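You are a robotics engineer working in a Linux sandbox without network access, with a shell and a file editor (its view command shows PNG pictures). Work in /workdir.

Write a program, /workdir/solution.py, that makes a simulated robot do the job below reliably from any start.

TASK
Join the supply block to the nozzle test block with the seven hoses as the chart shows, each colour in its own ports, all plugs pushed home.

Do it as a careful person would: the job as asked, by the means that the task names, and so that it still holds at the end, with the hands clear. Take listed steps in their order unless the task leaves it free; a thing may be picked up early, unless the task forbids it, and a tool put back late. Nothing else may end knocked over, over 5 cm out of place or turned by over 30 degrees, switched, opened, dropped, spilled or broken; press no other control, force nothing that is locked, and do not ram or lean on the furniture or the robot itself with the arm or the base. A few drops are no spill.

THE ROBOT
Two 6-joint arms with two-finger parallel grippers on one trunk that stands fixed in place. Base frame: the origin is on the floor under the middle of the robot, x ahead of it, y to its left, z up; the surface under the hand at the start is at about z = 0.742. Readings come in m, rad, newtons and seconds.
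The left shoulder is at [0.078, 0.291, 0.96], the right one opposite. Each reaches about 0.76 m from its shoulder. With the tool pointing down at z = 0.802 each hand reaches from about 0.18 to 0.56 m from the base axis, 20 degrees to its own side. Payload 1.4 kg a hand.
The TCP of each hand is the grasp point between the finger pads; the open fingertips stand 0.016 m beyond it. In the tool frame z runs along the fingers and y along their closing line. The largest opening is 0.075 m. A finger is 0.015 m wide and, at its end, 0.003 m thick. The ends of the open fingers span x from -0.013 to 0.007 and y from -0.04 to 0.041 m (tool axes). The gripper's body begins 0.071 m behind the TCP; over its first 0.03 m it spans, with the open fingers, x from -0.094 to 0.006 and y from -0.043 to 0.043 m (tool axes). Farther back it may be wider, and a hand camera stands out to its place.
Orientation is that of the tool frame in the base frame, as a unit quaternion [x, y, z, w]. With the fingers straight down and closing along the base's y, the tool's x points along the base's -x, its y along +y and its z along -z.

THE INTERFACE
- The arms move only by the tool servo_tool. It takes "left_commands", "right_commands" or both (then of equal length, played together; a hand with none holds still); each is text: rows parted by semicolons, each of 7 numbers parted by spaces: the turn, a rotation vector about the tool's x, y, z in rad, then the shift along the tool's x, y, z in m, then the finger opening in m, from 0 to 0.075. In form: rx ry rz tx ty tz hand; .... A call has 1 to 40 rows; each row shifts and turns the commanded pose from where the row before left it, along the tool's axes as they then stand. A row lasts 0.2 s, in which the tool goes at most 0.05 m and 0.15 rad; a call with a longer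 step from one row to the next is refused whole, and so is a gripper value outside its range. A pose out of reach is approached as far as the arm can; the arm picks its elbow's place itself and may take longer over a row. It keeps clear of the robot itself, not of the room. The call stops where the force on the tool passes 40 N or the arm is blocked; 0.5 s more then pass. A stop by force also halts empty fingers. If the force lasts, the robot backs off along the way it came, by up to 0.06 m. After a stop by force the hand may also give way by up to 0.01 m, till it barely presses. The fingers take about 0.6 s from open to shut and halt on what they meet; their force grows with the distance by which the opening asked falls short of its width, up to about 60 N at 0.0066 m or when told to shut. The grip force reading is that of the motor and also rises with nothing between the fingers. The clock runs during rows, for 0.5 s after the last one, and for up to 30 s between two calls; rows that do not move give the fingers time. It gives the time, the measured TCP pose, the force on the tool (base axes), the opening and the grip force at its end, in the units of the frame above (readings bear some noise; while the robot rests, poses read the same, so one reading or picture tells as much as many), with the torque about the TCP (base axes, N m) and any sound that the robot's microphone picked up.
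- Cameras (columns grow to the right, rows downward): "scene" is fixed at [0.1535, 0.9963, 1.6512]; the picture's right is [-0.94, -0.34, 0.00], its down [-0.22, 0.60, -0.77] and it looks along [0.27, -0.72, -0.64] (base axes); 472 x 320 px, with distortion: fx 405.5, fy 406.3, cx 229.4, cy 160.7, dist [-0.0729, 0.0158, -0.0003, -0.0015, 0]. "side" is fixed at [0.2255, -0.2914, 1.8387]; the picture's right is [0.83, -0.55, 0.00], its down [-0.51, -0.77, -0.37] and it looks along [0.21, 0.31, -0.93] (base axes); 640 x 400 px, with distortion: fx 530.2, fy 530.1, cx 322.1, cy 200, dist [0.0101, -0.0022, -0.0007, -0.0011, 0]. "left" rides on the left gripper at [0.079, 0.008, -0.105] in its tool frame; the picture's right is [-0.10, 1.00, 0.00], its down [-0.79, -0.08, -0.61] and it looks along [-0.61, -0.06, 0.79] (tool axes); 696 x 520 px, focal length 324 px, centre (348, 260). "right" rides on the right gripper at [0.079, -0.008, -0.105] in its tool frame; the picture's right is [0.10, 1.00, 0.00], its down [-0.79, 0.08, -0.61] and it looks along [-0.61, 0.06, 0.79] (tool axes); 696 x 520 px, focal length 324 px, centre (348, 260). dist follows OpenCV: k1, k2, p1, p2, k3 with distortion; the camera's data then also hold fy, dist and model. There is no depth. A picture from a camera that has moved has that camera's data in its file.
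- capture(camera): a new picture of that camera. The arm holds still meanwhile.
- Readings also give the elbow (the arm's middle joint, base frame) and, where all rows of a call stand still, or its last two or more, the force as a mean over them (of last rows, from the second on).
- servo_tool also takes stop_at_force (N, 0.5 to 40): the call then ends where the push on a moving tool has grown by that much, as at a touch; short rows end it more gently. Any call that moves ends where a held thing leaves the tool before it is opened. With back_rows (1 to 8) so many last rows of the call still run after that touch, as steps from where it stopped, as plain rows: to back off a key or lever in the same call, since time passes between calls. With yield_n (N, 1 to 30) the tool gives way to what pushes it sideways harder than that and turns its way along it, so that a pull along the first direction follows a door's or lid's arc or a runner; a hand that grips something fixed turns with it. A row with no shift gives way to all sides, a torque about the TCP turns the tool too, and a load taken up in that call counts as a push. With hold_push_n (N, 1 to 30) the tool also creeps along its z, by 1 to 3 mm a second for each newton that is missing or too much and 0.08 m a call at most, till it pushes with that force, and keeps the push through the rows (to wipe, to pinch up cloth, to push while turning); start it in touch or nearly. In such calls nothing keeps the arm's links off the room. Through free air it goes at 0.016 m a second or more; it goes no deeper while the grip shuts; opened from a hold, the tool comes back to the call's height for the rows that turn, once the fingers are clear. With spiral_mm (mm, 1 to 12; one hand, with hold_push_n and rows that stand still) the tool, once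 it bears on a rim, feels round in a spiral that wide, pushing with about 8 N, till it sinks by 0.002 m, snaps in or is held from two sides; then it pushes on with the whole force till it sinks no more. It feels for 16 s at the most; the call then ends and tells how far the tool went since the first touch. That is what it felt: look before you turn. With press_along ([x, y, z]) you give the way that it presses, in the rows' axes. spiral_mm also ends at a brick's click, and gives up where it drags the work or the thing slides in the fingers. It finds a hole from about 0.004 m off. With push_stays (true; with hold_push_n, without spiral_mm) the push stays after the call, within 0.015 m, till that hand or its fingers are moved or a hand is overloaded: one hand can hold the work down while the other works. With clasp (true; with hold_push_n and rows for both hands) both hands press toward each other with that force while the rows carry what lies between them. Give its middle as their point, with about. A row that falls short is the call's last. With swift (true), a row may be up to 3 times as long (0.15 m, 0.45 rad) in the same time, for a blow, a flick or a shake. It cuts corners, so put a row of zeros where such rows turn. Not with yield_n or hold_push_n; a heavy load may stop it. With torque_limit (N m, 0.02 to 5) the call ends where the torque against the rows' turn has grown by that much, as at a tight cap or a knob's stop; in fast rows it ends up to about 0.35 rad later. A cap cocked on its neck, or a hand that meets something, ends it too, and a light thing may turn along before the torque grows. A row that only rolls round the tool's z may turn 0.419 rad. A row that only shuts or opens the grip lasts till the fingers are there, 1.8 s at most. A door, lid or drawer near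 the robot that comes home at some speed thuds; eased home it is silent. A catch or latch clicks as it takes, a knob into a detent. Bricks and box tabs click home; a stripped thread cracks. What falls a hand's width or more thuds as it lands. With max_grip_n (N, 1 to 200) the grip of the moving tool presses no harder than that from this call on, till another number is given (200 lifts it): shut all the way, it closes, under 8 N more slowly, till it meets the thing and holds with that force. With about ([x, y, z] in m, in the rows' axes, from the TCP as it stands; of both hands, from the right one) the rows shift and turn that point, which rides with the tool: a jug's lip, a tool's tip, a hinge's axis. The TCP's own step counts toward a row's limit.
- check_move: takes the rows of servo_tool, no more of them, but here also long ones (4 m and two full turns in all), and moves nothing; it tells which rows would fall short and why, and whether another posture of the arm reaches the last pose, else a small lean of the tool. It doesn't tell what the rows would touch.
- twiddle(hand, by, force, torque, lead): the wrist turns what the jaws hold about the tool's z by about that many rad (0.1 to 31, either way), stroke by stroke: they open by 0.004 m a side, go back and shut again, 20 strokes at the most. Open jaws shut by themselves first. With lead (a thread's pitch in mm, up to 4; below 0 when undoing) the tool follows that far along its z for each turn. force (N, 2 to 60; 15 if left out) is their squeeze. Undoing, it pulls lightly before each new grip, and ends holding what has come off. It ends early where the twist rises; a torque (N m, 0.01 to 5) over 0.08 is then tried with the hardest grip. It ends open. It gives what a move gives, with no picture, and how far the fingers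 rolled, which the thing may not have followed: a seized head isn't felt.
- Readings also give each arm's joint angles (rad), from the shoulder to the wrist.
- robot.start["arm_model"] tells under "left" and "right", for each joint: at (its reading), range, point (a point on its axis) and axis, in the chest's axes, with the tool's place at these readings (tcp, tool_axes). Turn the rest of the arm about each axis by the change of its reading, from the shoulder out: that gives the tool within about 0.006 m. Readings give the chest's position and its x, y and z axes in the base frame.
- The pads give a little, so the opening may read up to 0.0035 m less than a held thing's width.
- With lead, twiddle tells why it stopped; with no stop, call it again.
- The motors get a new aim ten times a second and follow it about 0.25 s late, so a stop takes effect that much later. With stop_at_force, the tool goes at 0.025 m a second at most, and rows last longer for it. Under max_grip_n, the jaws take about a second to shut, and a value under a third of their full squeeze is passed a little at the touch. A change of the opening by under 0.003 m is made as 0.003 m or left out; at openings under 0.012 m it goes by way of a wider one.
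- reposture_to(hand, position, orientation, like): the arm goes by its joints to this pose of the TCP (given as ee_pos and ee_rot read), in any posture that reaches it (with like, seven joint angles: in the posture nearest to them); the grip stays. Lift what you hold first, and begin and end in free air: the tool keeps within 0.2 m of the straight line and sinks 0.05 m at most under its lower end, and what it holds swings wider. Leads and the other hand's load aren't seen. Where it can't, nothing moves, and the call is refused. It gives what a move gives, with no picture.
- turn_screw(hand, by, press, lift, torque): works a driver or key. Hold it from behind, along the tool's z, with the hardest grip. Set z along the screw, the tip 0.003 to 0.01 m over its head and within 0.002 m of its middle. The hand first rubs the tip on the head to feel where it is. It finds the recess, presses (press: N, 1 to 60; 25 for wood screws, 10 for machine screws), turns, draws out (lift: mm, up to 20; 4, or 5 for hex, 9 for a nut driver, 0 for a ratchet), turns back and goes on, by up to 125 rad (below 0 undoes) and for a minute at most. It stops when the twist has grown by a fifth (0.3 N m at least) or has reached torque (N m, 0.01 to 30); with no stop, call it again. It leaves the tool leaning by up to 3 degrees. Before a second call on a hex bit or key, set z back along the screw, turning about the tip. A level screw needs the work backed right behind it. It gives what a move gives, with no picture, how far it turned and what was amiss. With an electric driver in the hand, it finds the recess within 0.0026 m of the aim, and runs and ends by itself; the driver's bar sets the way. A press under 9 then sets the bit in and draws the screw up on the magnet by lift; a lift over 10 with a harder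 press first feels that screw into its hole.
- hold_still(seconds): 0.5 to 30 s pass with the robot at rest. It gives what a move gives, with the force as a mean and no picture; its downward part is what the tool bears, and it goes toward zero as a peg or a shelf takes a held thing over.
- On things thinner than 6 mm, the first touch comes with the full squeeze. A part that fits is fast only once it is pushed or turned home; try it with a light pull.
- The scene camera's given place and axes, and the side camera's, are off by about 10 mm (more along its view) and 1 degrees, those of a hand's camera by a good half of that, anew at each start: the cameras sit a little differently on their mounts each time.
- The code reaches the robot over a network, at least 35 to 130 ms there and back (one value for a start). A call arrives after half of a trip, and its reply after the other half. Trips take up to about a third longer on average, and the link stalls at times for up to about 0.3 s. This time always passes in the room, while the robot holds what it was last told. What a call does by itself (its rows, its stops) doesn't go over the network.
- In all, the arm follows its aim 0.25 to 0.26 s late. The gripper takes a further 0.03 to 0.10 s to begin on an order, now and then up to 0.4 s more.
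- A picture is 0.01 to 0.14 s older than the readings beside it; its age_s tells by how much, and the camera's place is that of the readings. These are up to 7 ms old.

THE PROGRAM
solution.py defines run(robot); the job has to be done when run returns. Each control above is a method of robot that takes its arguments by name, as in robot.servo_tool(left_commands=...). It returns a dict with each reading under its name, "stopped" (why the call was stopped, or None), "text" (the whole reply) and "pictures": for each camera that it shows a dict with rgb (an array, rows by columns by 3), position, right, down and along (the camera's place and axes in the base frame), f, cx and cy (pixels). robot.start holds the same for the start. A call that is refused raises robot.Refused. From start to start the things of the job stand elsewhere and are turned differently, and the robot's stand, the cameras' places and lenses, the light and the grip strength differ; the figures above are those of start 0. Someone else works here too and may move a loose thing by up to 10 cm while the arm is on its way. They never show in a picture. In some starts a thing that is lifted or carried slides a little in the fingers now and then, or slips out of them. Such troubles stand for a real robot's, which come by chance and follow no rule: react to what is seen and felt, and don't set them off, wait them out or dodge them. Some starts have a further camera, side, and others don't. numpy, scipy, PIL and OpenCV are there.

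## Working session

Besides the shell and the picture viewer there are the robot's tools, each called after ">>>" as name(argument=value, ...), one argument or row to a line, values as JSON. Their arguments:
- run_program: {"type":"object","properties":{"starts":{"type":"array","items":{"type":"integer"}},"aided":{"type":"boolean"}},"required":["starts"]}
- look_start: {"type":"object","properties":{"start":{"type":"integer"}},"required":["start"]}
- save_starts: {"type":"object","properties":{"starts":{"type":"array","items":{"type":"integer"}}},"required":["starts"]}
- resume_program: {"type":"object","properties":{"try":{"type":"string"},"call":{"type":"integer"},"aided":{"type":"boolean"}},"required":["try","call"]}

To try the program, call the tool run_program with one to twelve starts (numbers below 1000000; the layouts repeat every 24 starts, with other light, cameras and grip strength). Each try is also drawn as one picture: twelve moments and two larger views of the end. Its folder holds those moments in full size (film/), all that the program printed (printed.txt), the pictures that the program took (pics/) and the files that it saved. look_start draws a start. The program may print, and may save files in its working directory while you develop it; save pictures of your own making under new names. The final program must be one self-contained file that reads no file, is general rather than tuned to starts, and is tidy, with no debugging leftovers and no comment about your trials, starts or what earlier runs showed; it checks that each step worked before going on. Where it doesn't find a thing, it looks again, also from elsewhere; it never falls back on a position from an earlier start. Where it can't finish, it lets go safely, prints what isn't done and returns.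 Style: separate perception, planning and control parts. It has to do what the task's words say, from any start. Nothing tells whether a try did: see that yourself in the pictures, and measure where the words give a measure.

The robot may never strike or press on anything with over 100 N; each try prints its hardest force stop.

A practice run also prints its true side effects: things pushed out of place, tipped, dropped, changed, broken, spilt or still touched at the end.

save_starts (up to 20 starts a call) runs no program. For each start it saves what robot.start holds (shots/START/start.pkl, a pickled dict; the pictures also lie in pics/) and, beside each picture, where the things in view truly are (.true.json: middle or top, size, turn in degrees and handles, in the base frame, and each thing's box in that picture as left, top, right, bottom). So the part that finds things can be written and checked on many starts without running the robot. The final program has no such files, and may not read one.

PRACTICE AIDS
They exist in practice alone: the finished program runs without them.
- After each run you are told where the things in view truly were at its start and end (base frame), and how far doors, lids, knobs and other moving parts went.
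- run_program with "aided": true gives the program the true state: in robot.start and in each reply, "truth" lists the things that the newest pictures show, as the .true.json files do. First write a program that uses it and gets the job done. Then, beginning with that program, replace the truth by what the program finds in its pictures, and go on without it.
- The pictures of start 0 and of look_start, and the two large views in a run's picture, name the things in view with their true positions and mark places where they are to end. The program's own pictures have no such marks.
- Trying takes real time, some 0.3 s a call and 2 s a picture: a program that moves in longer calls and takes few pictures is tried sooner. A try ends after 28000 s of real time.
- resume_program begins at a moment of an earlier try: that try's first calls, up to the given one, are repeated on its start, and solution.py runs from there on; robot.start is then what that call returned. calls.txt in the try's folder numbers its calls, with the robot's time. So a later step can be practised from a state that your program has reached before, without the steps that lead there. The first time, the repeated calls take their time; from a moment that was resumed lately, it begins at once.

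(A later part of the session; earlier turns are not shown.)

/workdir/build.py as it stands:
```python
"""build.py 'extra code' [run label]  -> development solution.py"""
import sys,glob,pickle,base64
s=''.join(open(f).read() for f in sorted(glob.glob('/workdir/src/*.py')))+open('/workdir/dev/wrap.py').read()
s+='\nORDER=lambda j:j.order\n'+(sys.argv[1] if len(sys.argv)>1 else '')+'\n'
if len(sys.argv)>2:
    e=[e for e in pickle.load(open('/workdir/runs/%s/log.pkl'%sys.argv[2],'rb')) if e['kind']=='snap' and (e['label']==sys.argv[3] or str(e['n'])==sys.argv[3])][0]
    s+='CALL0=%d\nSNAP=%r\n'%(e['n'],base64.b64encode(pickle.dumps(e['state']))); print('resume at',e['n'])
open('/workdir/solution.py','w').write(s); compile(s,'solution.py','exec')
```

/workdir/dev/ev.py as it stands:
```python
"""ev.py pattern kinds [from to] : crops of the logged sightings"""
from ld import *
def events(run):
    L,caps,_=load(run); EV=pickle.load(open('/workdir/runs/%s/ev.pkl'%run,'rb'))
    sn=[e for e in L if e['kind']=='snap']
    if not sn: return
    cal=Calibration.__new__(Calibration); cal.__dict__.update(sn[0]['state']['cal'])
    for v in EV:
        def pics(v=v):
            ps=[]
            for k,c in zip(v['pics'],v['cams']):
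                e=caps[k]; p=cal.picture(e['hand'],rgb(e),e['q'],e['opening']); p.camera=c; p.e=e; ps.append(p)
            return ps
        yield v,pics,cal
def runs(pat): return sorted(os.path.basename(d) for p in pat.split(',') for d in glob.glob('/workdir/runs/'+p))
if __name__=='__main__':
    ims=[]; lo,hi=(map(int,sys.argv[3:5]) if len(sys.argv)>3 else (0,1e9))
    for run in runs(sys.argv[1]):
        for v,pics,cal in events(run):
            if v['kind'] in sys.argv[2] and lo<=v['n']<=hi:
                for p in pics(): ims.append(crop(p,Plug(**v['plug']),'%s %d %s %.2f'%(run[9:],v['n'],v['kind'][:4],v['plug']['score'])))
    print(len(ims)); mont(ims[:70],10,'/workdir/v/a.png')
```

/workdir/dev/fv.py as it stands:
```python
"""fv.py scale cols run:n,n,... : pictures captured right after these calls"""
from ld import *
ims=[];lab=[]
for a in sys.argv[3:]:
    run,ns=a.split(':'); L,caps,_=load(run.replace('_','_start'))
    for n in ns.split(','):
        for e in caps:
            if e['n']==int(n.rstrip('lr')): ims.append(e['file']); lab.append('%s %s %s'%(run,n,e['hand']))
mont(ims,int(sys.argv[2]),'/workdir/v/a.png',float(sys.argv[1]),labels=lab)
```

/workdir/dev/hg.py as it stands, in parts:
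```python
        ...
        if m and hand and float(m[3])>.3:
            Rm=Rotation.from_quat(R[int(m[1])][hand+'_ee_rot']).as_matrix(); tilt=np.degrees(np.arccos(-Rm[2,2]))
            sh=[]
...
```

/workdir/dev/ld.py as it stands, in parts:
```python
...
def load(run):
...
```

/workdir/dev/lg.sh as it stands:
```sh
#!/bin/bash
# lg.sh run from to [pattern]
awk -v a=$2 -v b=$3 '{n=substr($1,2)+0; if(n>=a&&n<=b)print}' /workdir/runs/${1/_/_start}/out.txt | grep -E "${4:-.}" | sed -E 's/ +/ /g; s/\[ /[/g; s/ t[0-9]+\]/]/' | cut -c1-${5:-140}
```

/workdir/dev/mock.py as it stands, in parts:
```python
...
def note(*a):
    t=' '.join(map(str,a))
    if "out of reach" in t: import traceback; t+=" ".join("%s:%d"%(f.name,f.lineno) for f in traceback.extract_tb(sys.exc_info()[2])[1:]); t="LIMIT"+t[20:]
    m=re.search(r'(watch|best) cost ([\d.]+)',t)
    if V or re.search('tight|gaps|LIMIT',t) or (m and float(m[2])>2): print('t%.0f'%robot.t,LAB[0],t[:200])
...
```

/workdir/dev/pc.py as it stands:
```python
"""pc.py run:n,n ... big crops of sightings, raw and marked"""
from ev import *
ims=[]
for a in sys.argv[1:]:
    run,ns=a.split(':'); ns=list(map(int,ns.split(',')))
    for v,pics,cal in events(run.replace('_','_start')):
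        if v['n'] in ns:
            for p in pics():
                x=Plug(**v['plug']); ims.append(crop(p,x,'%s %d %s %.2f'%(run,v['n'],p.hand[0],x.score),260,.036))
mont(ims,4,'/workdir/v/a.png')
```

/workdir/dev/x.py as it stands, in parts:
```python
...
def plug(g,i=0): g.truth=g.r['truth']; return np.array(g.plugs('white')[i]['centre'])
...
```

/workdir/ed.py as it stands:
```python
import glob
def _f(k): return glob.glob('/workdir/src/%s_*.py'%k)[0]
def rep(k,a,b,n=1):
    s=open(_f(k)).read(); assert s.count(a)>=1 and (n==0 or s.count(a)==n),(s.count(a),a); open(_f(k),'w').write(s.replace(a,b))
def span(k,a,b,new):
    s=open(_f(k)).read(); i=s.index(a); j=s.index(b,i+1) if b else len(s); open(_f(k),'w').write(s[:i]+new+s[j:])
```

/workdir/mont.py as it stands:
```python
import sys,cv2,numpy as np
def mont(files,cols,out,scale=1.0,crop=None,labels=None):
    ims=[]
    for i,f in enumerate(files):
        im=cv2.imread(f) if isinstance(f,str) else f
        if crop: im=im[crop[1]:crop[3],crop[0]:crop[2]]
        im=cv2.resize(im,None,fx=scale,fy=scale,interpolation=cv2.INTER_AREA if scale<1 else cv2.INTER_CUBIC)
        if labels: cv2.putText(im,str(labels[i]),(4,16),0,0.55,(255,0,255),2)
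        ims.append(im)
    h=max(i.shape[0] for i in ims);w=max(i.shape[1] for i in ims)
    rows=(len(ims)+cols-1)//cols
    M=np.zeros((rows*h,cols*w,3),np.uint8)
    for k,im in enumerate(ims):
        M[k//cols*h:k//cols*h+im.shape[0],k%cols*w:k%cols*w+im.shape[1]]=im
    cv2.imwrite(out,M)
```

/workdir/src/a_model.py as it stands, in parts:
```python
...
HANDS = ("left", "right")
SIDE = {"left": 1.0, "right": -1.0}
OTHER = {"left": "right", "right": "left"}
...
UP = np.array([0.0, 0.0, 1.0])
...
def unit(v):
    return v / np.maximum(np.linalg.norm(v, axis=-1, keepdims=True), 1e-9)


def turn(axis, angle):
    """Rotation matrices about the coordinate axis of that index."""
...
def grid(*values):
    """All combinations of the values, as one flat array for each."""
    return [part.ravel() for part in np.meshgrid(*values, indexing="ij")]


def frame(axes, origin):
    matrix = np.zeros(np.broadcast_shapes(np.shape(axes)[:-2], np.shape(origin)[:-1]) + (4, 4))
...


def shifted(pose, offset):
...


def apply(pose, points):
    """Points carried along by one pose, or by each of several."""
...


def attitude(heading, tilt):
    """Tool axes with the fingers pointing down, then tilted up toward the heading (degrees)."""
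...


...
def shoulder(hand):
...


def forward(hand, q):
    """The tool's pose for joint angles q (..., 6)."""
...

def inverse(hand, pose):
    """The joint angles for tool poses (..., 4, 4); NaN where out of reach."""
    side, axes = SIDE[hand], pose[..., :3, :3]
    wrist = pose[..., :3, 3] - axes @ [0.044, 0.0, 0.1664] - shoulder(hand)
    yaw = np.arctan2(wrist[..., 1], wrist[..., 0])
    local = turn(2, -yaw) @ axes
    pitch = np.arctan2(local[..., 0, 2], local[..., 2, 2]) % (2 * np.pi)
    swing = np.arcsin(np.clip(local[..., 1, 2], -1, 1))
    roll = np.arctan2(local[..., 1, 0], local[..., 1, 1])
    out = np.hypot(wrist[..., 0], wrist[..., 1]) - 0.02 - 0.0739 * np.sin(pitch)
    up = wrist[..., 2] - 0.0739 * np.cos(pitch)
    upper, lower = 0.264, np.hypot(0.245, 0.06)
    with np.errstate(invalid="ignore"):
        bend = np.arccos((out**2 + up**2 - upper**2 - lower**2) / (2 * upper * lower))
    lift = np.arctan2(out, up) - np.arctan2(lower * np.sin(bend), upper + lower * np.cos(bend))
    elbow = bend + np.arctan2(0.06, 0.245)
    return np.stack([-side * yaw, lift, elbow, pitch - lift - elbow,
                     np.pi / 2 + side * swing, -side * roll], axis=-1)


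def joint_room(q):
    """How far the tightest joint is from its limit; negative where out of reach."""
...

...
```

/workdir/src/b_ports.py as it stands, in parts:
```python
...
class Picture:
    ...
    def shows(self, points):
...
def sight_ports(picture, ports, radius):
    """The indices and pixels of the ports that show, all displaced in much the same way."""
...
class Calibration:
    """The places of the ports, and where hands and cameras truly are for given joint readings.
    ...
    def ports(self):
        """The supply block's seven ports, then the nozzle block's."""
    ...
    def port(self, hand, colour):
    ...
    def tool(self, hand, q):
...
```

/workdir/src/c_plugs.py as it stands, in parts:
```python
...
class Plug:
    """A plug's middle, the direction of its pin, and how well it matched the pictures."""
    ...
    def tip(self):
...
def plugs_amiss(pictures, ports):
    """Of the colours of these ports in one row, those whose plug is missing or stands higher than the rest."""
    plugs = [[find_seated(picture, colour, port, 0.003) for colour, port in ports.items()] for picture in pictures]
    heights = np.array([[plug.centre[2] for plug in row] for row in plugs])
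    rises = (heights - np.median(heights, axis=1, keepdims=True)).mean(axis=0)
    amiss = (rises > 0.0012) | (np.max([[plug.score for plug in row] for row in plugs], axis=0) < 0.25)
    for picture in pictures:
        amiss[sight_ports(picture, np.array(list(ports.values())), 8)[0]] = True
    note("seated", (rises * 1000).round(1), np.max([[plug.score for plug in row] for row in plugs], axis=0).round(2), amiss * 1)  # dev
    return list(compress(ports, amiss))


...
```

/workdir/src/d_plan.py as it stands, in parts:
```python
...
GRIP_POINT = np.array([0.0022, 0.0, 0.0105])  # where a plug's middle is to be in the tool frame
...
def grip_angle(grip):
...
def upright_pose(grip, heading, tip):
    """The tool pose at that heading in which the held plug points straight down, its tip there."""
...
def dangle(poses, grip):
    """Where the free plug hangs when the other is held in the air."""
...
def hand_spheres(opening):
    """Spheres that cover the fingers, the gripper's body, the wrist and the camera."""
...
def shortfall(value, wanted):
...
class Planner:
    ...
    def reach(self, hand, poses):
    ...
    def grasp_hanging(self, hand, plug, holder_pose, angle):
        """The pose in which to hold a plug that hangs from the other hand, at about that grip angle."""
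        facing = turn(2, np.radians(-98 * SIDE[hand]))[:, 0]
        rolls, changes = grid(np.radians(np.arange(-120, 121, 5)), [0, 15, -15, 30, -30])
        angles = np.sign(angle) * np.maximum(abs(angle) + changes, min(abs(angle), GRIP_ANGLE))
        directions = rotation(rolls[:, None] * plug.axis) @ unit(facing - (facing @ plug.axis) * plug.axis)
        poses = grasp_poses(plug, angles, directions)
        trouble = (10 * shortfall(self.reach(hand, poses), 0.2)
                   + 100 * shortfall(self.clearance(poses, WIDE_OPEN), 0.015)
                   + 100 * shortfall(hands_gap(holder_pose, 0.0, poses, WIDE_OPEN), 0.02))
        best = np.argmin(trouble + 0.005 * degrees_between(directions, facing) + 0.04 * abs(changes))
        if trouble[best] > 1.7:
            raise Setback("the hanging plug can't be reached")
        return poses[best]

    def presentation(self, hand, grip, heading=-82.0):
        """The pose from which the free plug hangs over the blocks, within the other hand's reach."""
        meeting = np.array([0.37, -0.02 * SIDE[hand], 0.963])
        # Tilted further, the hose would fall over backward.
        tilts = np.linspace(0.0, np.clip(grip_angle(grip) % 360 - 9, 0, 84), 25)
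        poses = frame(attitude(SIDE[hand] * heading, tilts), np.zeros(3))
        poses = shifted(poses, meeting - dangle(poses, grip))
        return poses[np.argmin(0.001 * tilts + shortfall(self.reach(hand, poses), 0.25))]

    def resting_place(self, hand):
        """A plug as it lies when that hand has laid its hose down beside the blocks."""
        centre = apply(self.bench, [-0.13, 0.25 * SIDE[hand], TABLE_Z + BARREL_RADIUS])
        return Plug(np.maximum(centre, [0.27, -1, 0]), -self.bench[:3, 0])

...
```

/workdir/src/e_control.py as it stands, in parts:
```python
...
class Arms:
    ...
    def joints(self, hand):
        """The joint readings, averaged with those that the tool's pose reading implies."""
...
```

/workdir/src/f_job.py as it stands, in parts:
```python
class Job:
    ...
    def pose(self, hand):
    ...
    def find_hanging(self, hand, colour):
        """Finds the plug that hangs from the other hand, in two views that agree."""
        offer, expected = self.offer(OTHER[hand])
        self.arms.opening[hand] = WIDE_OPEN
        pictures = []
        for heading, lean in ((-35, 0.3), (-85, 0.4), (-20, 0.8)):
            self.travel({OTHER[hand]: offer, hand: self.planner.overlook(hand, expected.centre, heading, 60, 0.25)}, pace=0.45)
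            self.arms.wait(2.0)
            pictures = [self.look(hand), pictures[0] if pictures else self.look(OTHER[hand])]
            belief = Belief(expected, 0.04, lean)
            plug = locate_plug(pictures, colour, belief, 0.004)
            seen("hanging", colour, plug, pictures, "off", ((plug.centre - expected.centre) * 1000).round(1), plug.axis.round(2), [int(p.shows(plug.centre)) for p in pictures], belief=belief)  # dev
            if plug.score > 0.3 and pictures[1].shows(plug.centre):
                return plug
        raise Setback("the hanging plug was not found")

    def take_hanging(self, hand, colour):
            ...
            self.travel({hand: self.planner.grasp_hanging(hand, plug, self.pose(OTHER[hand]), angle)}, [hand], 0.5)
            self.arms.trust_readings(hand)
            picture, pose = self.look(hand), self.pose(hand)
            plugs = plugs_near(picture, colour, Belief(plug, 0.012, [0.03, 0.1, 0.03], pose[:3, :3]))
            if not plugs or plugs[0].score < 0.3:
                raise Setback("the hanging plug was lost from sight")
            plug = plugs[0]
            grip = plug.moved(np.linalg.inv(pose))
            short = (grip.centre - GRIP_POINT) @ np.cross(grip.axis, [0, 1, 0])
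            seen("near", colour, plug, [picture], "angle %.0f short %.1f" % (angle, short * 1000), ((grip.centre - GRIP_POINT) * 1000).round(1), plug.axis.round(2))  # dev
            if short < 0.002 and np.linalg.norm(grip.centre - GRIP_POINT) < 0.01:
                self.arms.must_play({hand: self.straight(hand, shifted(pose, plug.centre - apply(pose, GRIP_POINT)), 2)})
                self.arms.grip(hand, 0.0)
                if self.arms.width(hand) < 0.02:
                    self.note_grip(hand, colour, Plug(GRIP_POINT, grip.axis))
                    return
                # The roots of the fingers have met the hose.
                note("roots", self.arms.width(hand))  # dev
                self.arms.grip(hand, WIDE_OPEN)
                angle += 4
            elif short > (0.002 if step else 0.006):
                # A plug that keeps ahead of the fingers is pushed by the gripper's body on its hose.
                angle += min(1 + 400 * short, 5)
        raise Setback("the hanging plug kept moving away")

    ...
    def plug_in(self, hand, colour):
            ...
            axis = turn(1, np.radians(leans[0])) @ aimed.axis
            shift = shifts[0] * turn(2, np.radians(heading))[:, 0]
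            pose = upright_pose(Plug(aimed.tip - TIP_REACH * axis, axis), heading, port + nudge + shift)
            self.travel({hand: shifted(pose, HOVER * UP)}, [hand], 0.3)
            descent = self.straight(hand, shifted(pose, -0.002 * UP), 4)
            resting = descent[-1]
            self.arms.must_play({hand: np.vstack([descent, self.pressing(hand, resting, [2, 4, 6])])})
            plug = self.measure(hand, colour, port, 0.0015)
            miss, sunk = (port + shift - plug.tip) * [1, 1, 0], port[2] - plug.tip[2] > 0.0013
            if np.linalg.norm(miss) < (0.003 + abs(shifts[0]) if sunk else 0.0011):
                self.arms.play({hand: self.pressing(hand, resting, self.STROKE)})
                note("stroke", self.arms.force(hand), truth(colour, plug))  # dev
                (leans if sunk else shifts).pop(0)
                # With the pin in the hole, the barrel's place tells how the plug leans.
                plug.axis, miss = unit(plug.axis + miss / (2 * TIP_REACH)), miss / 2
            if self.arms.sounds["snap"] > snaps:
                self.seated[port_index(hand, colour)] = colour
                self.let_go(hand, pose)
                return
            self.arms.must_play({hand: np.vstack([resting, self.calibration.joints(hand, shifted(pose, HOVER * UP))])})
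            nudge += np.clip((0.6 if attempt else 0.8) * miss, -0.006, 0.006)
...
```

```bash
cd /workdir/dev; export OMP_NUM_THREADS=1; sed -i "s/R\[int(m\[1\])\]\[hand/R[int(m[1])-2][hand/" hg.py; python3 hg.py '031*,033*' | cut -c1-130 | head -50
```

```text
163
-110 1 tilt 73.0 [ 6. -2.  3.] [0. 0. 0.] [ 0.03 -0.01 -1.  ]
-100 1 tilt 76.0 [-3.  4. -3.] [0. 0. 0.] [ 0.03 -0.03 -1.  ]
-80 3 tilt 74.0 [  4.  18. -15.] [4. 9. 4.] [ 0.04 -0.   -0.99]
-70 9 tilt 74.0 [-1.  6. -9.] [4. 4. 2.] [ 0.01  0.03 -1.  ]
50 124 tilt 48.0 [ 5.  8. -1.] [18. 17.  9.] [ 0.02 -0.16 -0.98]
60 1 tilt 55.0 [10.  7. -6.] [0. 0. 0.] [ 0.07 -0.15 -0.99]
70 2 tilt 58.0 [ 1. -5. -3.] [2. 1. 0.] [ 0.06 -0.15 -0.99]
80 12 tilt 57.0 [ 4. -4.  1.] [8. 3. 2.] [ 0.02 -0.16 -0.99]
90 4 tilt 60.0 [ 1. -6.  1.] [8. 4. 4.] [ 0.03 -0.17 -0.98]
100 6 tilt 63.0 [ 8. -7.  1.] [9. 7. 4.] [ 0.03 -0.12 -0.99]
51 black right -91 76 [-3. -4. -3.] [ 0.03  0.03 -1.  ] [4, 5, -4]
56 white left 57 47 [7. 3. 1.] [ 0.03 -0.2  -0.98] [4, 6, -2]
56 orange left -70 73 [ -0.  11. -10.] [-0.02  0.02 -1.  ] [4, 11, -6]
59 orange left -70 77 [ 4.  9. -7.] [ 0.02  0.06 -1.  ] [3, 6, 2, -1]
59 green right 57 51 [14. -4.  2.] [ 0.01  0.18 -0.98] [3, 4, -1]
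59 green right 57 51 [-106.  -64.   20.] [-0.13  0.04 -0.99] [-1]
62 white left 57 47 [13.  3. -0.] [ 0.03 -0.22 -0.98] [4, 2, -2]
62 red right 57 48 [11. -5. -1.] [ 0.02  0.18 -0.98] [4, 2, -1]
64 green right 59 50 [ 28. -11.  -3.] [ 0.03  0.2  -0.98] [6, 6, -1]
67 yellow left 56 45 [-2.  6. -1.] [-0.11 -0.27 -0.96] [4, 3, -2]
67 black right -75 72 [ -1. -29. -20.] [ 0.05  0.2  -0.98] [34, 32, 18]
67 black left 57 47 [ 61. 131.  14.] [ 0.45  0.2  -0.87] [18, 14, 11, 8, 2, -2]
67 black left 57 46 [ 64.  98. -54.] [-0.09 -0.21 -0.97] []
67 black left 58 47 [ 63.  94. -53.] [-0.11 -0.23 -0.97] []
68 blue right 92 57 [12.  2.  1.] [-0.01  0.17 -0.99] [5, 2, -1]
70 blue right 57 47 [14. -4. -2.] [ 0.    0.21 -0.98] [2, 4, 1]
71 orange left 57 49 [7. 8. 3.] [ 0.01 -0.22 -0.97] [4, 5, -3]
```

```bash
cd /workdir/dev; export OMP_NUM_THREADS=1; cat > w2.py <<'E'
from ld import *
C=pickle.load(open('cal025.pkl','rb')); cals=[]
for s in C:
    cal=Calibration.__new__(Calibration); cal.__dict__.update(C[s]); cals.append(cal)
grip=Plug(GRIP_POINT,turn(1,np.radians(57))@UP); tilts=np.arange(15,50,5.)
for m in([.37,-.02,.963],[.41,-.02,.963],[.41,-.05,.963],[.37,-.07,.963],[.41,-.05,.945],[.45,-.05,.963]):
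  for hd in(-82,-67):
    r=[];g=[]
    for cal in cals:
        for h in HANDS:
            M=np.array(m)*[1,SIDE[h],1]; P=frame(attitude(SIDE[h]*hd,tilts),np.zeros(3)); P=shifted(P,M-dangle(P,grip)); r.append(joint_room(cal.joints(h,P)))
            G=upright_pose(Plug(GRIP_POINT,turn(1,np.radians(46))@UP),SIDE[h]*np.array([80.,98,113]),M-.021*UP); g.append(joint_room(cal.joints(OTHER[h],G)))
    print(m,hd,np.percentile(r,10,axis=0).round(2),np.percentile(g,10,axis=0).round(2))
E
python3 w2.py
```

```text
[0.37, -0.02, 0.963] -82 [-1.   -1.   -0.54 -0.29 -0.15 -0.04  0.07] [0.91 0.6  0.24]
[0.37, -0.02, 0.963] -67 [-1.   -0.4  -0.21 -0.06  0.08  0.21  0.33] [0.91 0.6  0.24]
[0.41, -0.02, 0.963] -82 [-1.   -1.   -1.   -1.   -0.3  -0.13 -0.  ] [0.85 0.49 0.09]
[0.41, -0.02, 0.963] -67 [-1.   -1.   -0.34 -0.12  0.03  0.18  0.31] [0.85 0.49 0.09]
[0.41, -0.05, 0.963] -82 [-1.   -1.   -1.   -1.   -0.33 -0.09  0.06] [0.81 0.44 0.05]
[0.41, -0.05, 0.963] -67 [-1.   -1.   -1.   -0.13  0.05  0.21  0.36] [0.81 0.44 0.05]
[0.37, -0.07, 0.963] -82 [-1.   -1.   -1.   -0.32 -0.1   0.05  0.18] [0.84 0.5  0.15]
[0.37, -0.07, 0.963] -67 [-1.   -1.   -0.25 -0.05  0.12  0.27  0.42] [0.84 0.5  0.15]
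[0.41, -0.05, 0.945] -82 [-1.   -1.   -1.   -0.94 -0.12  0.03  0.16] [0.86 0.51 0.12]
[0.41, -0.05, 0.945] -67 [-1.   -1.   -0.2  -0.01  0.15  0.3   0.44] [0.86 0.51 0.12]
[0.45, -0.05, 0.963] -82 [-1.  -1.  -1.  -1.  -1.  -1.  -0.1] [ 0.73  0.31 -0.18]
[0.45, -0.05, 0.963] -67 [-1.   -1.   -1.   -1.   -0.05  0.15  0.32] [ 0.73  0.31 -0.18]
```

```bash
cd /workdir/dev; export OMP_NUM_THREADS=1; sed -i 's/^for m in.*/for m in([.37,-.04,.963],[.34,-.02,.963],[.34,-.06,.963],[.31,-.06,.963],[.34,-.1,.963],[.34,-.06,.95]):/; s/for hd in(-82,-67)/for hd in(-72,-60)/' w2.py; python3 w2.py
```

```text
[0.37, -0.04, 0.963] -72 [-1.   -1.   -0.28 -0.1   0.04  0.17  0.3 ] [0.89 0.56 0.21]
[0.37, -0.04, 0.963] -60 [-1.   -0.36 -0.15  0.01  0.16  0.31  0.44] [0.89 0.56 0.21]
[0.34, -0.02, 0.963] -72 [-1.   -0.36 -0.21 -0.08  0.04  0.16  0.27] [0.95 0.67 0.33]
[0.34, -0.02, 0.963] -60 [-0.45 -0.27 -0.11  0.02  0.16  0.28  0.4 ] [0.95 0.67 0.33]
[0.34, -0.06, 0.963] -72 [-1.   -0.44 -0.21 -0.05  0.09  0.23  0.36] [0.89 0.58 0.25]
[0.34, -0.06, 0.963] -60 [-1.   -0.31 -0.12  0.04  0.19  0.33  0.47] [0.89 0.58 0.25]
[0.31, -0.06, 0.963] -72 [-1.   -0.33 -0.16 -0.02  0.12  0.25  0.37] [0.91 0.63 0.32]
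[0.31, -0.06, 0.963] -60 [-0.48 -0.26 -0.1   0.05  0.19  0.33  0.45] [0.91 0.63 0.32]
[0.34, -0.1, 0.963] -72 [-1.   -1.   -0.27 -0.05  0.12  0.27  0.42] [0.8  0.47 0.15]
[0.34, -0.1, 0.963] -60 [-1.   -1.   -0.17  0.03  0.2   0.36  0.5 ] [0.8  0.47 0.15]
[0.34, -0.06, 0.95] -72 [-1.   -0.3  -0.13  0.02  0.15  0.28  0.41] [0.89 0.63 0.3 ]
[0.34, -0.06, 0.95] -60 [-0.44 -0.21 -0.04  0.11  0.25  0.38  0.52] [0.89 0.63 0.3 ]
```

```bash
cd /workdir; export OMP_NUM_THREADS=1; python3 - <<'E'
from ed import *
span('d','    def presentation(','    def resting_place','''    def presentation(self, hand, grip):
        """The pose from which the free plug hangs over the blocks, within the other hand's reach."""
        meeting = np.array([0.35, -0.045 * SIDE[hand], 0.96])
        headings, tilts = grid(np.arange(-82.0, -57.0, 4.0), np.arange(20.0, 85.0, 2.0))
        poses = frame(attitude(SIDE[hand] * headings, tilts), np.zeros(3))
        poses = shifted(poses, meeting - dangle(poses, grip))
        # A hose that leaves the fingers too steeply may fall over backward.
        cost = (0.03 * shortfall(grip_angle(grip) % 360 - tilts, 22) + 0.002 * tilts + 0.008 * headings
                + 8 * shortfall(self.reach(hand, poses), 0.14))
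        return poses[cost.argmin()]

''')
rep('d','np.radians(-98 * SIDE[hand])','np.radians(-106 * SIDE[hand])')
rep('f','''            if plug.score > 0.3 and pictures[1].shows(plug.centre):
                return plug
''','''            if plug.score > 0.3:
                if pictures[1].shows(plug.centre):
                    return plug
                expected = Plug(plug.centre, unit(plug.axis - UP))
''')
rep('f','''            short = (grip.centre - GRIP_POINT) @ np.cross(grip.axis, [0, 1, 0])
''','''            ahead = np.cross(plug.axis, pose[:3, 1])
            short = (plug.centre - apply(pose, GRIP_POINT)) @ ahead
''')
rep('f','''                angle += min(1 + 400 * short, 5)
''','''                angle += min(1 + 400 * short, 5 + 150 * short)
                plug.centre -= max(short - 0.008, 0) * ahead
''')
E
cd dev; ./lg.sh 033_71 352 400 'port|nudge|watch|plug in' 170 | sed 's/ red//' | head -24; python3 pc.py 033_71:362,367,382
```

```text
[354] watch cost 1.18 -0.04 0.11 0.08 -20.0 31
[354] plug in right heading 87.5
[357] port 0.60 marks [3, 2] tip [-0.2 -1.2 14.9] lean [0.9 -2.7] grip 58.6 [0.4 0.4 14. ] 
[357] nudge [0. 0. 0.] aim 58.7 0 0
[361] port 0.57 marks [2, 1] tip [-0.7 1.3 -0.7] lean [-1.1 1.9] grip 56.9 [-0.5 0.5 15.6] 
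[362] nudge [0.6 -1. 0. ] aim 57.4 0 0
[366] port 0.58 marks [2, 1] tip [-0.7 1. -0.8] lean [-0.1 0.8] grip 56.9 [-0.3 0.5 15.5] 
[367] nudge [1. -1.7 0. ] aim 56.9 0 0
[371] port 0.59 marks [2, 2] tip [2.6 -1.3 1. ] lean [0.1 -0.7] grip 57.5 [0. 0.4 14.8] 
[372] nudge [-0.5 -0.9 0. ] aim 57.3 0 0
[376] port 0.59 marks [2, 1] tip [-0.7 1. -1.1] lean [0.1 -0. ] grip 57.5 [-0.4 0.5 15.4] 
[377] nudge [-0.2 -1.4 0. ] aim 57.3 0 0
[381] port 0.60 marks [2, 1] tip [-0.5 1.3 -1. ] lean [-0.2 1.1] grip 56.6 [-0.1 0.5 15.1] 
[382] nudge [0.2 -2.2 0. ] aim 56.6 0 0
[386] port 0.58 marks [2, 1] tip [-0.7 0.9 -1.3] lean [0. -0.8] grip 57.7 [-0.4 0.5 15.4] 
[387] nudge [0.6 -2.7 0. ] aim 57.1 0 0
[391] port 0.57 marks [2, 1] tip [-0.7 1. -1.1] lean [-0.1 0.4] grip 57.4 [-0.4 0.5 15.6] 
[392] nudge [1. -3.3 0. ] aim 56.9 0 0
[396] port 0.56 marks [2, 1] tip [-0.7 0.9 -1.1] lean [0.2 0.5] grip 57.2 [-0.4 0.5 15.5] 
[397] nudge [1.4 -3.9 0. ] aim 56.5 0 0Traceback (most recent call last):
  File "/workdir/dev/pc.py", line 10, in <module>
    mont(ims,4,'/workdir/v/a.png')
    ~~~~^^^^^^^^^^^^^^^^^^^^^^^^^^
  File "/workdir/mont.py", line 10, in mont
    h=max(i.shape[0] for i in ims);w=max(i.shape[1] for i in ims)
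ValueError: max() iterable argument is empty
```

```bash
cd /workdir; export OMP_NUM_THREADS=1; python3 - <<'E'
from ed import *
rep('f','''            miss, sunk = (port + shift - plug.tip) * [1, 1, 0], port[2] - plug.tip[2] > 0.0013
            if np.linalg.norm(miss) < (0.003 + abs(shifts[0]) if sunk else 0.0011):''','''            miss, depth = (port + shift - plug.tip) * [1, 1, 0], port[2] - plug.tip[2]
            slack = np.interp(depth, [0.0004, 0.0013], [0.0011, 0.003 + abs(shifts[0])]) + 0.00015 * attempt
            if np.linalg.norm(miss) < slack:''')
rep('f','(leans if sunk else shifts).pop(0)','(leans if depth > 0.0011 else shifts).pop(0)')
span('c','    amiss = (rises >','    return list(compress','''    scores = np.max([[plug.score for plug in row] for row in plugs], axis=0)
    needed = np.full(len(ports), 0.25)
    for picture in pictures:
        needed[sight_ports(picture, np.array(list(ports.values())), 8)[0]] = 0.45
    amiss = (rises > 0.0015) | (scores < needed)
    note("seated", (rises * 1000).round(1), scores.round(2), amiss * 1)  # dev
''')
E
python3 - <<'E'
import glob,re,numpy as np
R=[];S=[]
for f in glob.glob('/workdir/runs/033*/out.txt'):
    for l in open(f):
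        m=re.search(r'seated \[(.*?)\] \[(.*?)\]',l)
        if m and len(m[1].split())==7: R.append(np.array(m[1].split(),float)); S.append(np.array(m[2].split(),float))
R=np.array(R);S=np.array(S)
for k in(0,1): print(R[k::2].mean(0).round(1),R[k::2].max(0),S[k::2].min(0))
E
cd dev; ./lg.sh 033_111 262 290 'port|nudge|stroke' 130 | sed 's/ green//' | head -16; ./lg.sh 033_65 352 385 'port|nudge|stroke' 130 | sed 's/ red//' | head -12; grep -h '!!' ../runs/033*/out.txt | grep -v "'pop'\|^\S* \S* *!!  {'heard': 'snap'}" | cut -c1-130 | sed -E 's/^\S+ \S+ +//; s/row [0-9]+/row/' | sort | uniq -c | sort -rn | head
```

```text
[-0.2 -0.5  0.1 -0.3  0.   0.1  0. ] [ 0.4 -0.1  0.5 -0.   0.4  0.3  0.2] [0.58 0.43 0.62 0.61 0.68 0.63 0.6 ]
[-1.1 -0.3  0.3 -0.2 -0.   0.3  0.3] [0.7 0.8 0.9 0.7 0.4 1.1 0.9] [0.6  0.33 0.49 0.59 0.6  0.6  0.62]
[262] port 0.59 marks [5, 6] tip [-0.1 2.8 13.7] lean [-0.9 2.2] grip 55.7 [2. -0.5 10.5] 
[262] nudge [0. 0. 0.] aim 55.8 0 0
[266] port 0.56 marks [5, 6] tip [-0.1 0.2 -2.5] lean [-0.1 0.9] grip 56.5 [2.1 -0.5 10.5] 
[267] stroke [-0.1 -5. -0.3] 
[273] port 0.50 marks [6, 7] tip [-1. 2.8 13.4] lean [0.1 -2.1] grip 58.4 [-0.7 0.6 16.6] 
[273] nudge [0. 0. 0.] aim 58.6 0 0
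[277] port 0.52 marks [4, 6] tip [0.3 1.7 0.1] lean [0.4 -2. ] grip 60.5 [-1.3 0.7 17.3] 
[278] nudge [-0.2 -1.3 0. ] aim 60.0 0 0
[282] port 0.52 marks [4, 6] tip [0.2 -1.5 0.6] lean [0.3 -1.3] grip 61.2 [-1.3 0.6 17.3] 
[283] nudge [-0.4 -0.5 0. ] aim 60.9 0 0
[287] port 0.52 marks [4, 7] tip [0.6 -0.1 0.6] lean [-0.1 -0.6] grip 61.5 [-1.4 0.6 17.5] 
[288] stroke [-1.1 -1.1 4. ] 
[289] nudge [-0.5 -0.4 0. ] aim 61.2 0 0.0022
[359] port 0.60 marks [5, 4] tip [0.6 3.8 13.2] lean [1.3 3.9] grip 57.7 [1. -0.1 12.5] 
[359] nudge [0. 0. 0.] aim 57.7 0 0
[363] port 0.64 marks [4, 4] tip [1.6 -1.5 -0.5] lean [-0.1 0.8] grip 58.8 [1.2 -0.2 11.9] 
[364] nudge [-1.3 1.2 0. ] aim 58.3 0 0
[368] port 0.64 marks [3, 3] tip [0.2 2.2 -1.1] lean [-1.1 0.1] grip 58.3 [1.4 -0.2 11.7] 
[369] nudge [-1.4 -0.1 0. ] aim 58.3 0 0
[373] port 0.62 marks [4, 3] tip [-0.2 -1.1 -0.8] lean [0.8 -0.2] grip 58.4 [1. -0.3 12.2] 
[374] nudge [-1.3 0.5 0. ] aim 58.2 0 0
[378] port 0.61 marks [4, 3] tip [-1.3 -0.9 -0.7] lean [0.1 0. ] grip 58.4 [1.1 -0.2 12.1] 
[379] nudge [-0.5 1.1 0. ] aim 58.2 0 0
[383] port 0.61 marks [4, 3] tip [0.6 2. -2.8] lean [-0.1 -0.2] grip 58.3 [1.4 -0.2 11.7] 
[384] stroke [3.6 -3.1 0.1] 
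     12 !! stopped in row (left hand): the arm was blocked; the commanded pose is now the measured one {'heard': 'snap'}
      5 !! stopped in row (left hand): the force on the tool passed its limit at 40 N (the readings are from after the sto
      2 !! stopped in row (right hand): the held thing left the tool; the commanded pose is now the measured one {}
      2 !! stopped in row (right hand): the force on the tool passed its limit at 40 N (the readings are from after the sto
      2 !! stopped in row (right hand): the force on the tool passed its limit at 40 N (the readings are from after the st
      2 !! stopped in row (right hand): the arm was blocked; the commanded pose is now the measured one {'heard': 'snap'}
      2 !!  {'the left forearm leant on something, up to 4 N': ''}
      1 !! stopped in row (left hand): the held thing left the tool; the commanded pose is now the measured one {'heard': 
      1 !! stopped in row (left hand): the held thing left the tool; the commanded pose is now the measured one {'heard':
      1 !!  {'the left forearm leant on something, up to 6 N': ''}
```

```bash
cd /workdir/dev; export OMP_NUM_THREADS=1; grep -B2 'leant\|struck\|hit ' ../runs/0[23]*/out.txt | cut -c9-150 | sed 's/\/out.txt//' | head -20; python3 - <<'E'
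import pickle,glob,collections
c=collections.Counter()
for d in sorted(glob.glob('/workdir/runs/03*')+glob.glob('/workdir/runs/02*')):
    try: L=pickle.load(open(d+'/log.pkl','rb'))
    except: continue
    for i,e in enumerate(L):
        for k in e.get('r',{}):
            if not k.startswith(('left_','right_','chest')): c[k]+=1
            if 'leant' in k:
                p=[x for x in L[:i] if x['kind'] in('servo_tool','hold_still')][-1]['r']
                print(d[-11:],e['n'],[(p[h+'_ee_pos'],e['r'][h+'_ee_pos']) for h in('left','right')])
print(c)
E
```

```text
033_start67-[191 t343] near black 0.74 angle 62 short 32.3 [-41.6 -11.3  14.5] [ 0.16  0.19 -0.97] T[342 -78 984] tilt 15 d[ 0.3 -5.4 
033_start67-[193 t346] near black 0.71 angle 67 short 17.8 [-47.  -14.4  -2.5] [ 0.23  0.14 -0.96] T[ 317 -100 1018] tilt 17 d[ 1.4 -3
033_start67:[194 t348]    !!  {'the left forearm leant on something, up to 5 N': ''}
033_start67-[195 t348] near black 0.61 angle 72 short 13.0 [-56.2  -7.9  -8.2] [ 0.29  0.1  -0.95] T[ 299 -117 1056] tilt 26 d[ 1.  -0
033_start67:[196 t351]    !!  {'the left forearm leant on something, up to 6 N': ''}

033_start67-[197 t351] ===== setback
033_start67-Setback: the hanging plug was lost from sight.
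033_start67:[198 t353]    !!  {'the left forearm leant on something, up to 4 N': ''}
033_start67:[199 t355]    !!  {'the left forearm leant on something, up to 4 N': ''}
033_start67:[200 t359]    !!  {'the left forearm leant on something, up to 42 N': ''}
033_start67 194 [([0.3407, -0.0723, 0.9888], [0.3209, -0.0907, 1.0145]), ([0.3746, 0.0517, 1.2406], [0.3632, 0.0548, 1.2419])]
033_start67 196 [([0.3209, -0.0907, 1.0145], [0.2969, -0.1095, 1.0671]), ([0.3632, 0.0548, 1.2419], [0.3591, 0.0569, 1.243])]
033_start67 198 [([0.2969, -0.1095, 1.0671], [0.2969, -0.1083, 1.0669]), ([0.3591, 0.0569, 1.243], [0.3591, 0.0569, 1.2432])]
033_start67 199 [([0.2969, -0.1083, 1.0669], [0.297, -0.1084, 1.0668]), ([0.3591, 0.0569, 1.2432], [0.3593, 0.056, 1.2481])]
033_start67 200 [([0.297, -0.1084, 1.0668], [0.2749, 0.0765, 1.0491]), ([0.3593, 0.056, 1.2481], [0.3905, 0.0467, 1.2399])]
Counter({'stopped': 17113, 'truth': 17113, 't': 11286, 'stops so far': 6423, 'taken': 5827, "left joints allow a turn about the tool's z of": 5709, "right joints allow a turn about the tool's z of": 5287, 'heard': 420, 'text': 162, 'arm_model': 67, 'right hand out of reach, approached as far as the arm can': 44, 'left hand out of reach, approached as far as the arm can': 35, 'stopped in row 9 (left hand)': 26, 'stopped in row 7 (left hand)': 15, 'stopped in row 10 (left hand)': 10, 'stopped in row 6 (right hand)': 9, 'stopped in row 6 (left hand)': 8, 'stopped in row 1 (left hand)': 6, 'stopped in row 8 (left hand)': 5, 'stopped in row 10 (right hand)': 3, 'stopped in row 4 (right hand)': 3, 'stopped in row 4 (left hand)': 2, 'stopped in row 5 (right hand)': 2, 'stopped in row 9 (right hand)': 2, 'stopped in row 5 (left hand)': 2, 'the left forearm leant on something, up to 4 N': 2, 'stopped in row 11 (left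 hand)': 1, 'the left forearm leant on something, up to 5 N': 1, 'the left forearm leant on something, up to 6 N': 1, 'the left forearm leant on something, up to 42 N': 1, 'stopped in row 1 (right hand)': 1})
```

```bash
cd /workdir; export OMP_NUM_THREADS=1; python3 - <<'E'
from ed import *
rep('a','''def inverse(hand, pose):''','''def forearm(hand, q):
    """Points along the forearm for joint angles q (..., 6)."""
    base = turn(2, -SIDE[hand] * q[..., 0])
    elbow = shoulder(hand) + base @ [0.02, 0.0, 0.0] + base @ turn(1, q[..., 1]) @ [0.0, 0.0, 0.264]
    return apply(frame(base @ turn(1, q[..., 1] + q[..., 2]), elbow), np.linspace([-0.06, 0, 0.05], [-0.06, 0, 0.245], 7))


def inverse(hand, pose):''')
E
cd dev; cat > fa.py <<'E'
"""fa.py pattern: least forearm-to-other-hand distance and hand gap at call ends"""
from ld import *
for d in sorted(sum((glob.glob('/workdir/runs/'+p) for p in sys.argv[1].split(',')),[])):
    L=pickle.load(open(d+'/log.pkl','rb')); cal=Calibration.__new__(Calibration); cal.__dict__.update([e for e in L if e['kind']=='snap'][0]['state']['cal']); r=[]
    for e in L:
        if e['kind']=='servo_tool':
            q={h:np.delete(e['r'][h+'_joint angles'],2) for h in HANDS}
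            for h in HANDS: r.append((round(cKDTree(apply(cal.tool(OTHER[h],q[OTHER[h]]),hand_spheres(0.)[0])).query(forearm(h,q[h]))[0].min()*1000),e['n'],h[0]))
    print(d[-2:],sorted(r)[:8 if min(r)[0]<60 else 1],end=' ')
E
python3 fa.py '031*,033*'
```

```text
48 [(173, 489, 'l')] 49 [(106, 247, 'r')] 50 [(111, 196, 'r')] 51 [(120, 558, 'l')] 52 [(131, 278, 'r')] 53 [(132, 598, 'l')] 54 [(176, 498, 'r')] 55 [(123, 587, 'l')] 56 [(102, 373, 'r')] 57 [(122, 359, 'l')] 58 [(113, 375, 'l')] 59 [(109, 265, 'r')] 11 [(178, 409, 'l')] 60 [(169, 156, 'r')] 61 [(171, 366, 'r')] 62 [(175, 264, 'r')] 64 [(173, 159, 'r')] 65 [(138, 166, 'l')] 66 [(172, 140, 'r')] 67 [(77, 188, 'l')] 68 [(168, 312, 'r')] 69 [(177, 80, 'r')] 70 [(156, 393, 'r')] 71 [(176, 255, 'l')] 
```

```bash
cd /workdir/dev; export OMP_NUM_THREADS=1; cat > t1.py <<'E'
from ld import *
L=pickle.load(open('/workdir/runs/033_start67/log.pkl','rb'))
for e in L:
    if e['kind']=='servo_tool' and e['n'] in(188,194,200):
        for h in HANDS:
            q=np.delete(e['r'][h+'_joint angles'],2); print(e['n'],h[0],q.round(1),forearm(h,q)[[0,-1]].round(2).tolist(),apply(forward(h,q),[-.044,0,-.166]).round(2),apply(forward(h,q),[.08,0,-.11]).round(2))
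E
python3 t1.py; python3 fv.py 0.5 3 033_67:195,197,202
```

```text
188 l [ 0.6  0.3  1.7  0.7  0.9 -0.9] [[0.2, 0.2, 1.25], [0.35, 0.1, 1.17]] [0.37 0.08 1.1 ] [0.38 0.13 0.98]
188 r [ 0.6  0.3  0.9  0.9  0.8 -0.3] [[0.16, -0.23, 1.29], [0.31, -0.13, 1.37]] [ 0.36 -0.09  1.33] [ 0.35 -0.08  1.2 ]
194 l [ 0.8  0.2  1.8  0.3  0.9 -0.6] [[0.15, 0.21, 1.26], [0.27, 0.08, 1.18]] [0.31 0.03 1.13] [0.34 0.04 1.  ]
194 r [ 0.6  0.3  0.9  0.9  0.7 -0.2] [[0.16, -0.23, 1.29], [0.3, -0.13, 1.37]] [ 0.36 -0.09  1.33] [ 0.35 -0.07  1.2 ]
200 l [ 0.9 -0.6  2.3  0.4  1.9  0.2] [[0.02, 0.36, 1.23], [0.13, 0.2, 1.2]] [0.17 0.15 1.17] [0.16 0.15 1.03]
200 r [ 0.6  0.3  0.8  0.9  0.8 -0.3] [[0.16, -0.23, 1.29], [0.31, -0.13, 1.36]] [ 0.37 -0.1   1.33] [ 0.37 -0.08  1.2 ]
```

View /workdir/v/a.png

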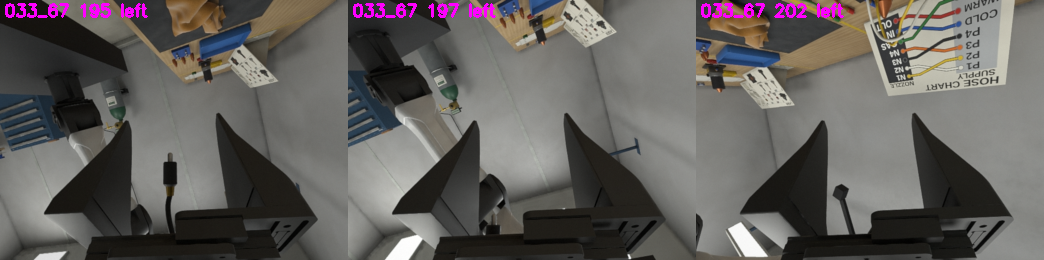

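```bash
cd /workdir; export OMP_NUM_THREADS=1; python3 - <<'E'
from ed import *
span('a','def forearm','def inverse','')
E
cd dev; F='^Setback: \(the hanging\|the fingers\|a plug sl\|the plug\|the held\|the arm was\)'; (timeout 550 python3 -u mock.py 26,43,35 0.0 2>&1| head -10 | cut -c1-120 >/tmp/a) & (timeout 550 python3 -u mock.py 37,41 0.1 2>&1 | grep -v "$F" | head -12| cut -c1-120 >/tmp/b); wait; cat /tmp/a /tmp/b; cd ..; python3 build.py "TMAX=1200"
```

```text
26 [ 0.36 -0.16] seated 14 t492 cpu 39
t316 held green watch cost 2.08 -0.1 0.09 0.1 -60.0 45
43 [ 0.41 -0.01] seated 14 t471 cpu 34
t386 held blue watch cost 2.50 -0.08 0.11 0.1 -20.0 38
t453 held red watch cost 3.45 -0.04 0.11 0.08 0.0 31
35 [0.34 0.04] seated 14 t485 cpu 42
t21 setback best cost 35.60 left
t25 setback best cost 35.60 left
t25 setback gaps [0.01036237 0.0048108  0.00801831 0.0048108  0.00801831]
37 [ 0.42 -0.05] seated 14 t816 cpu 53
t361 hose green best cost 2.85 right
41 [ 0.41 -0.11] seated 14 t645 cpu 42
```

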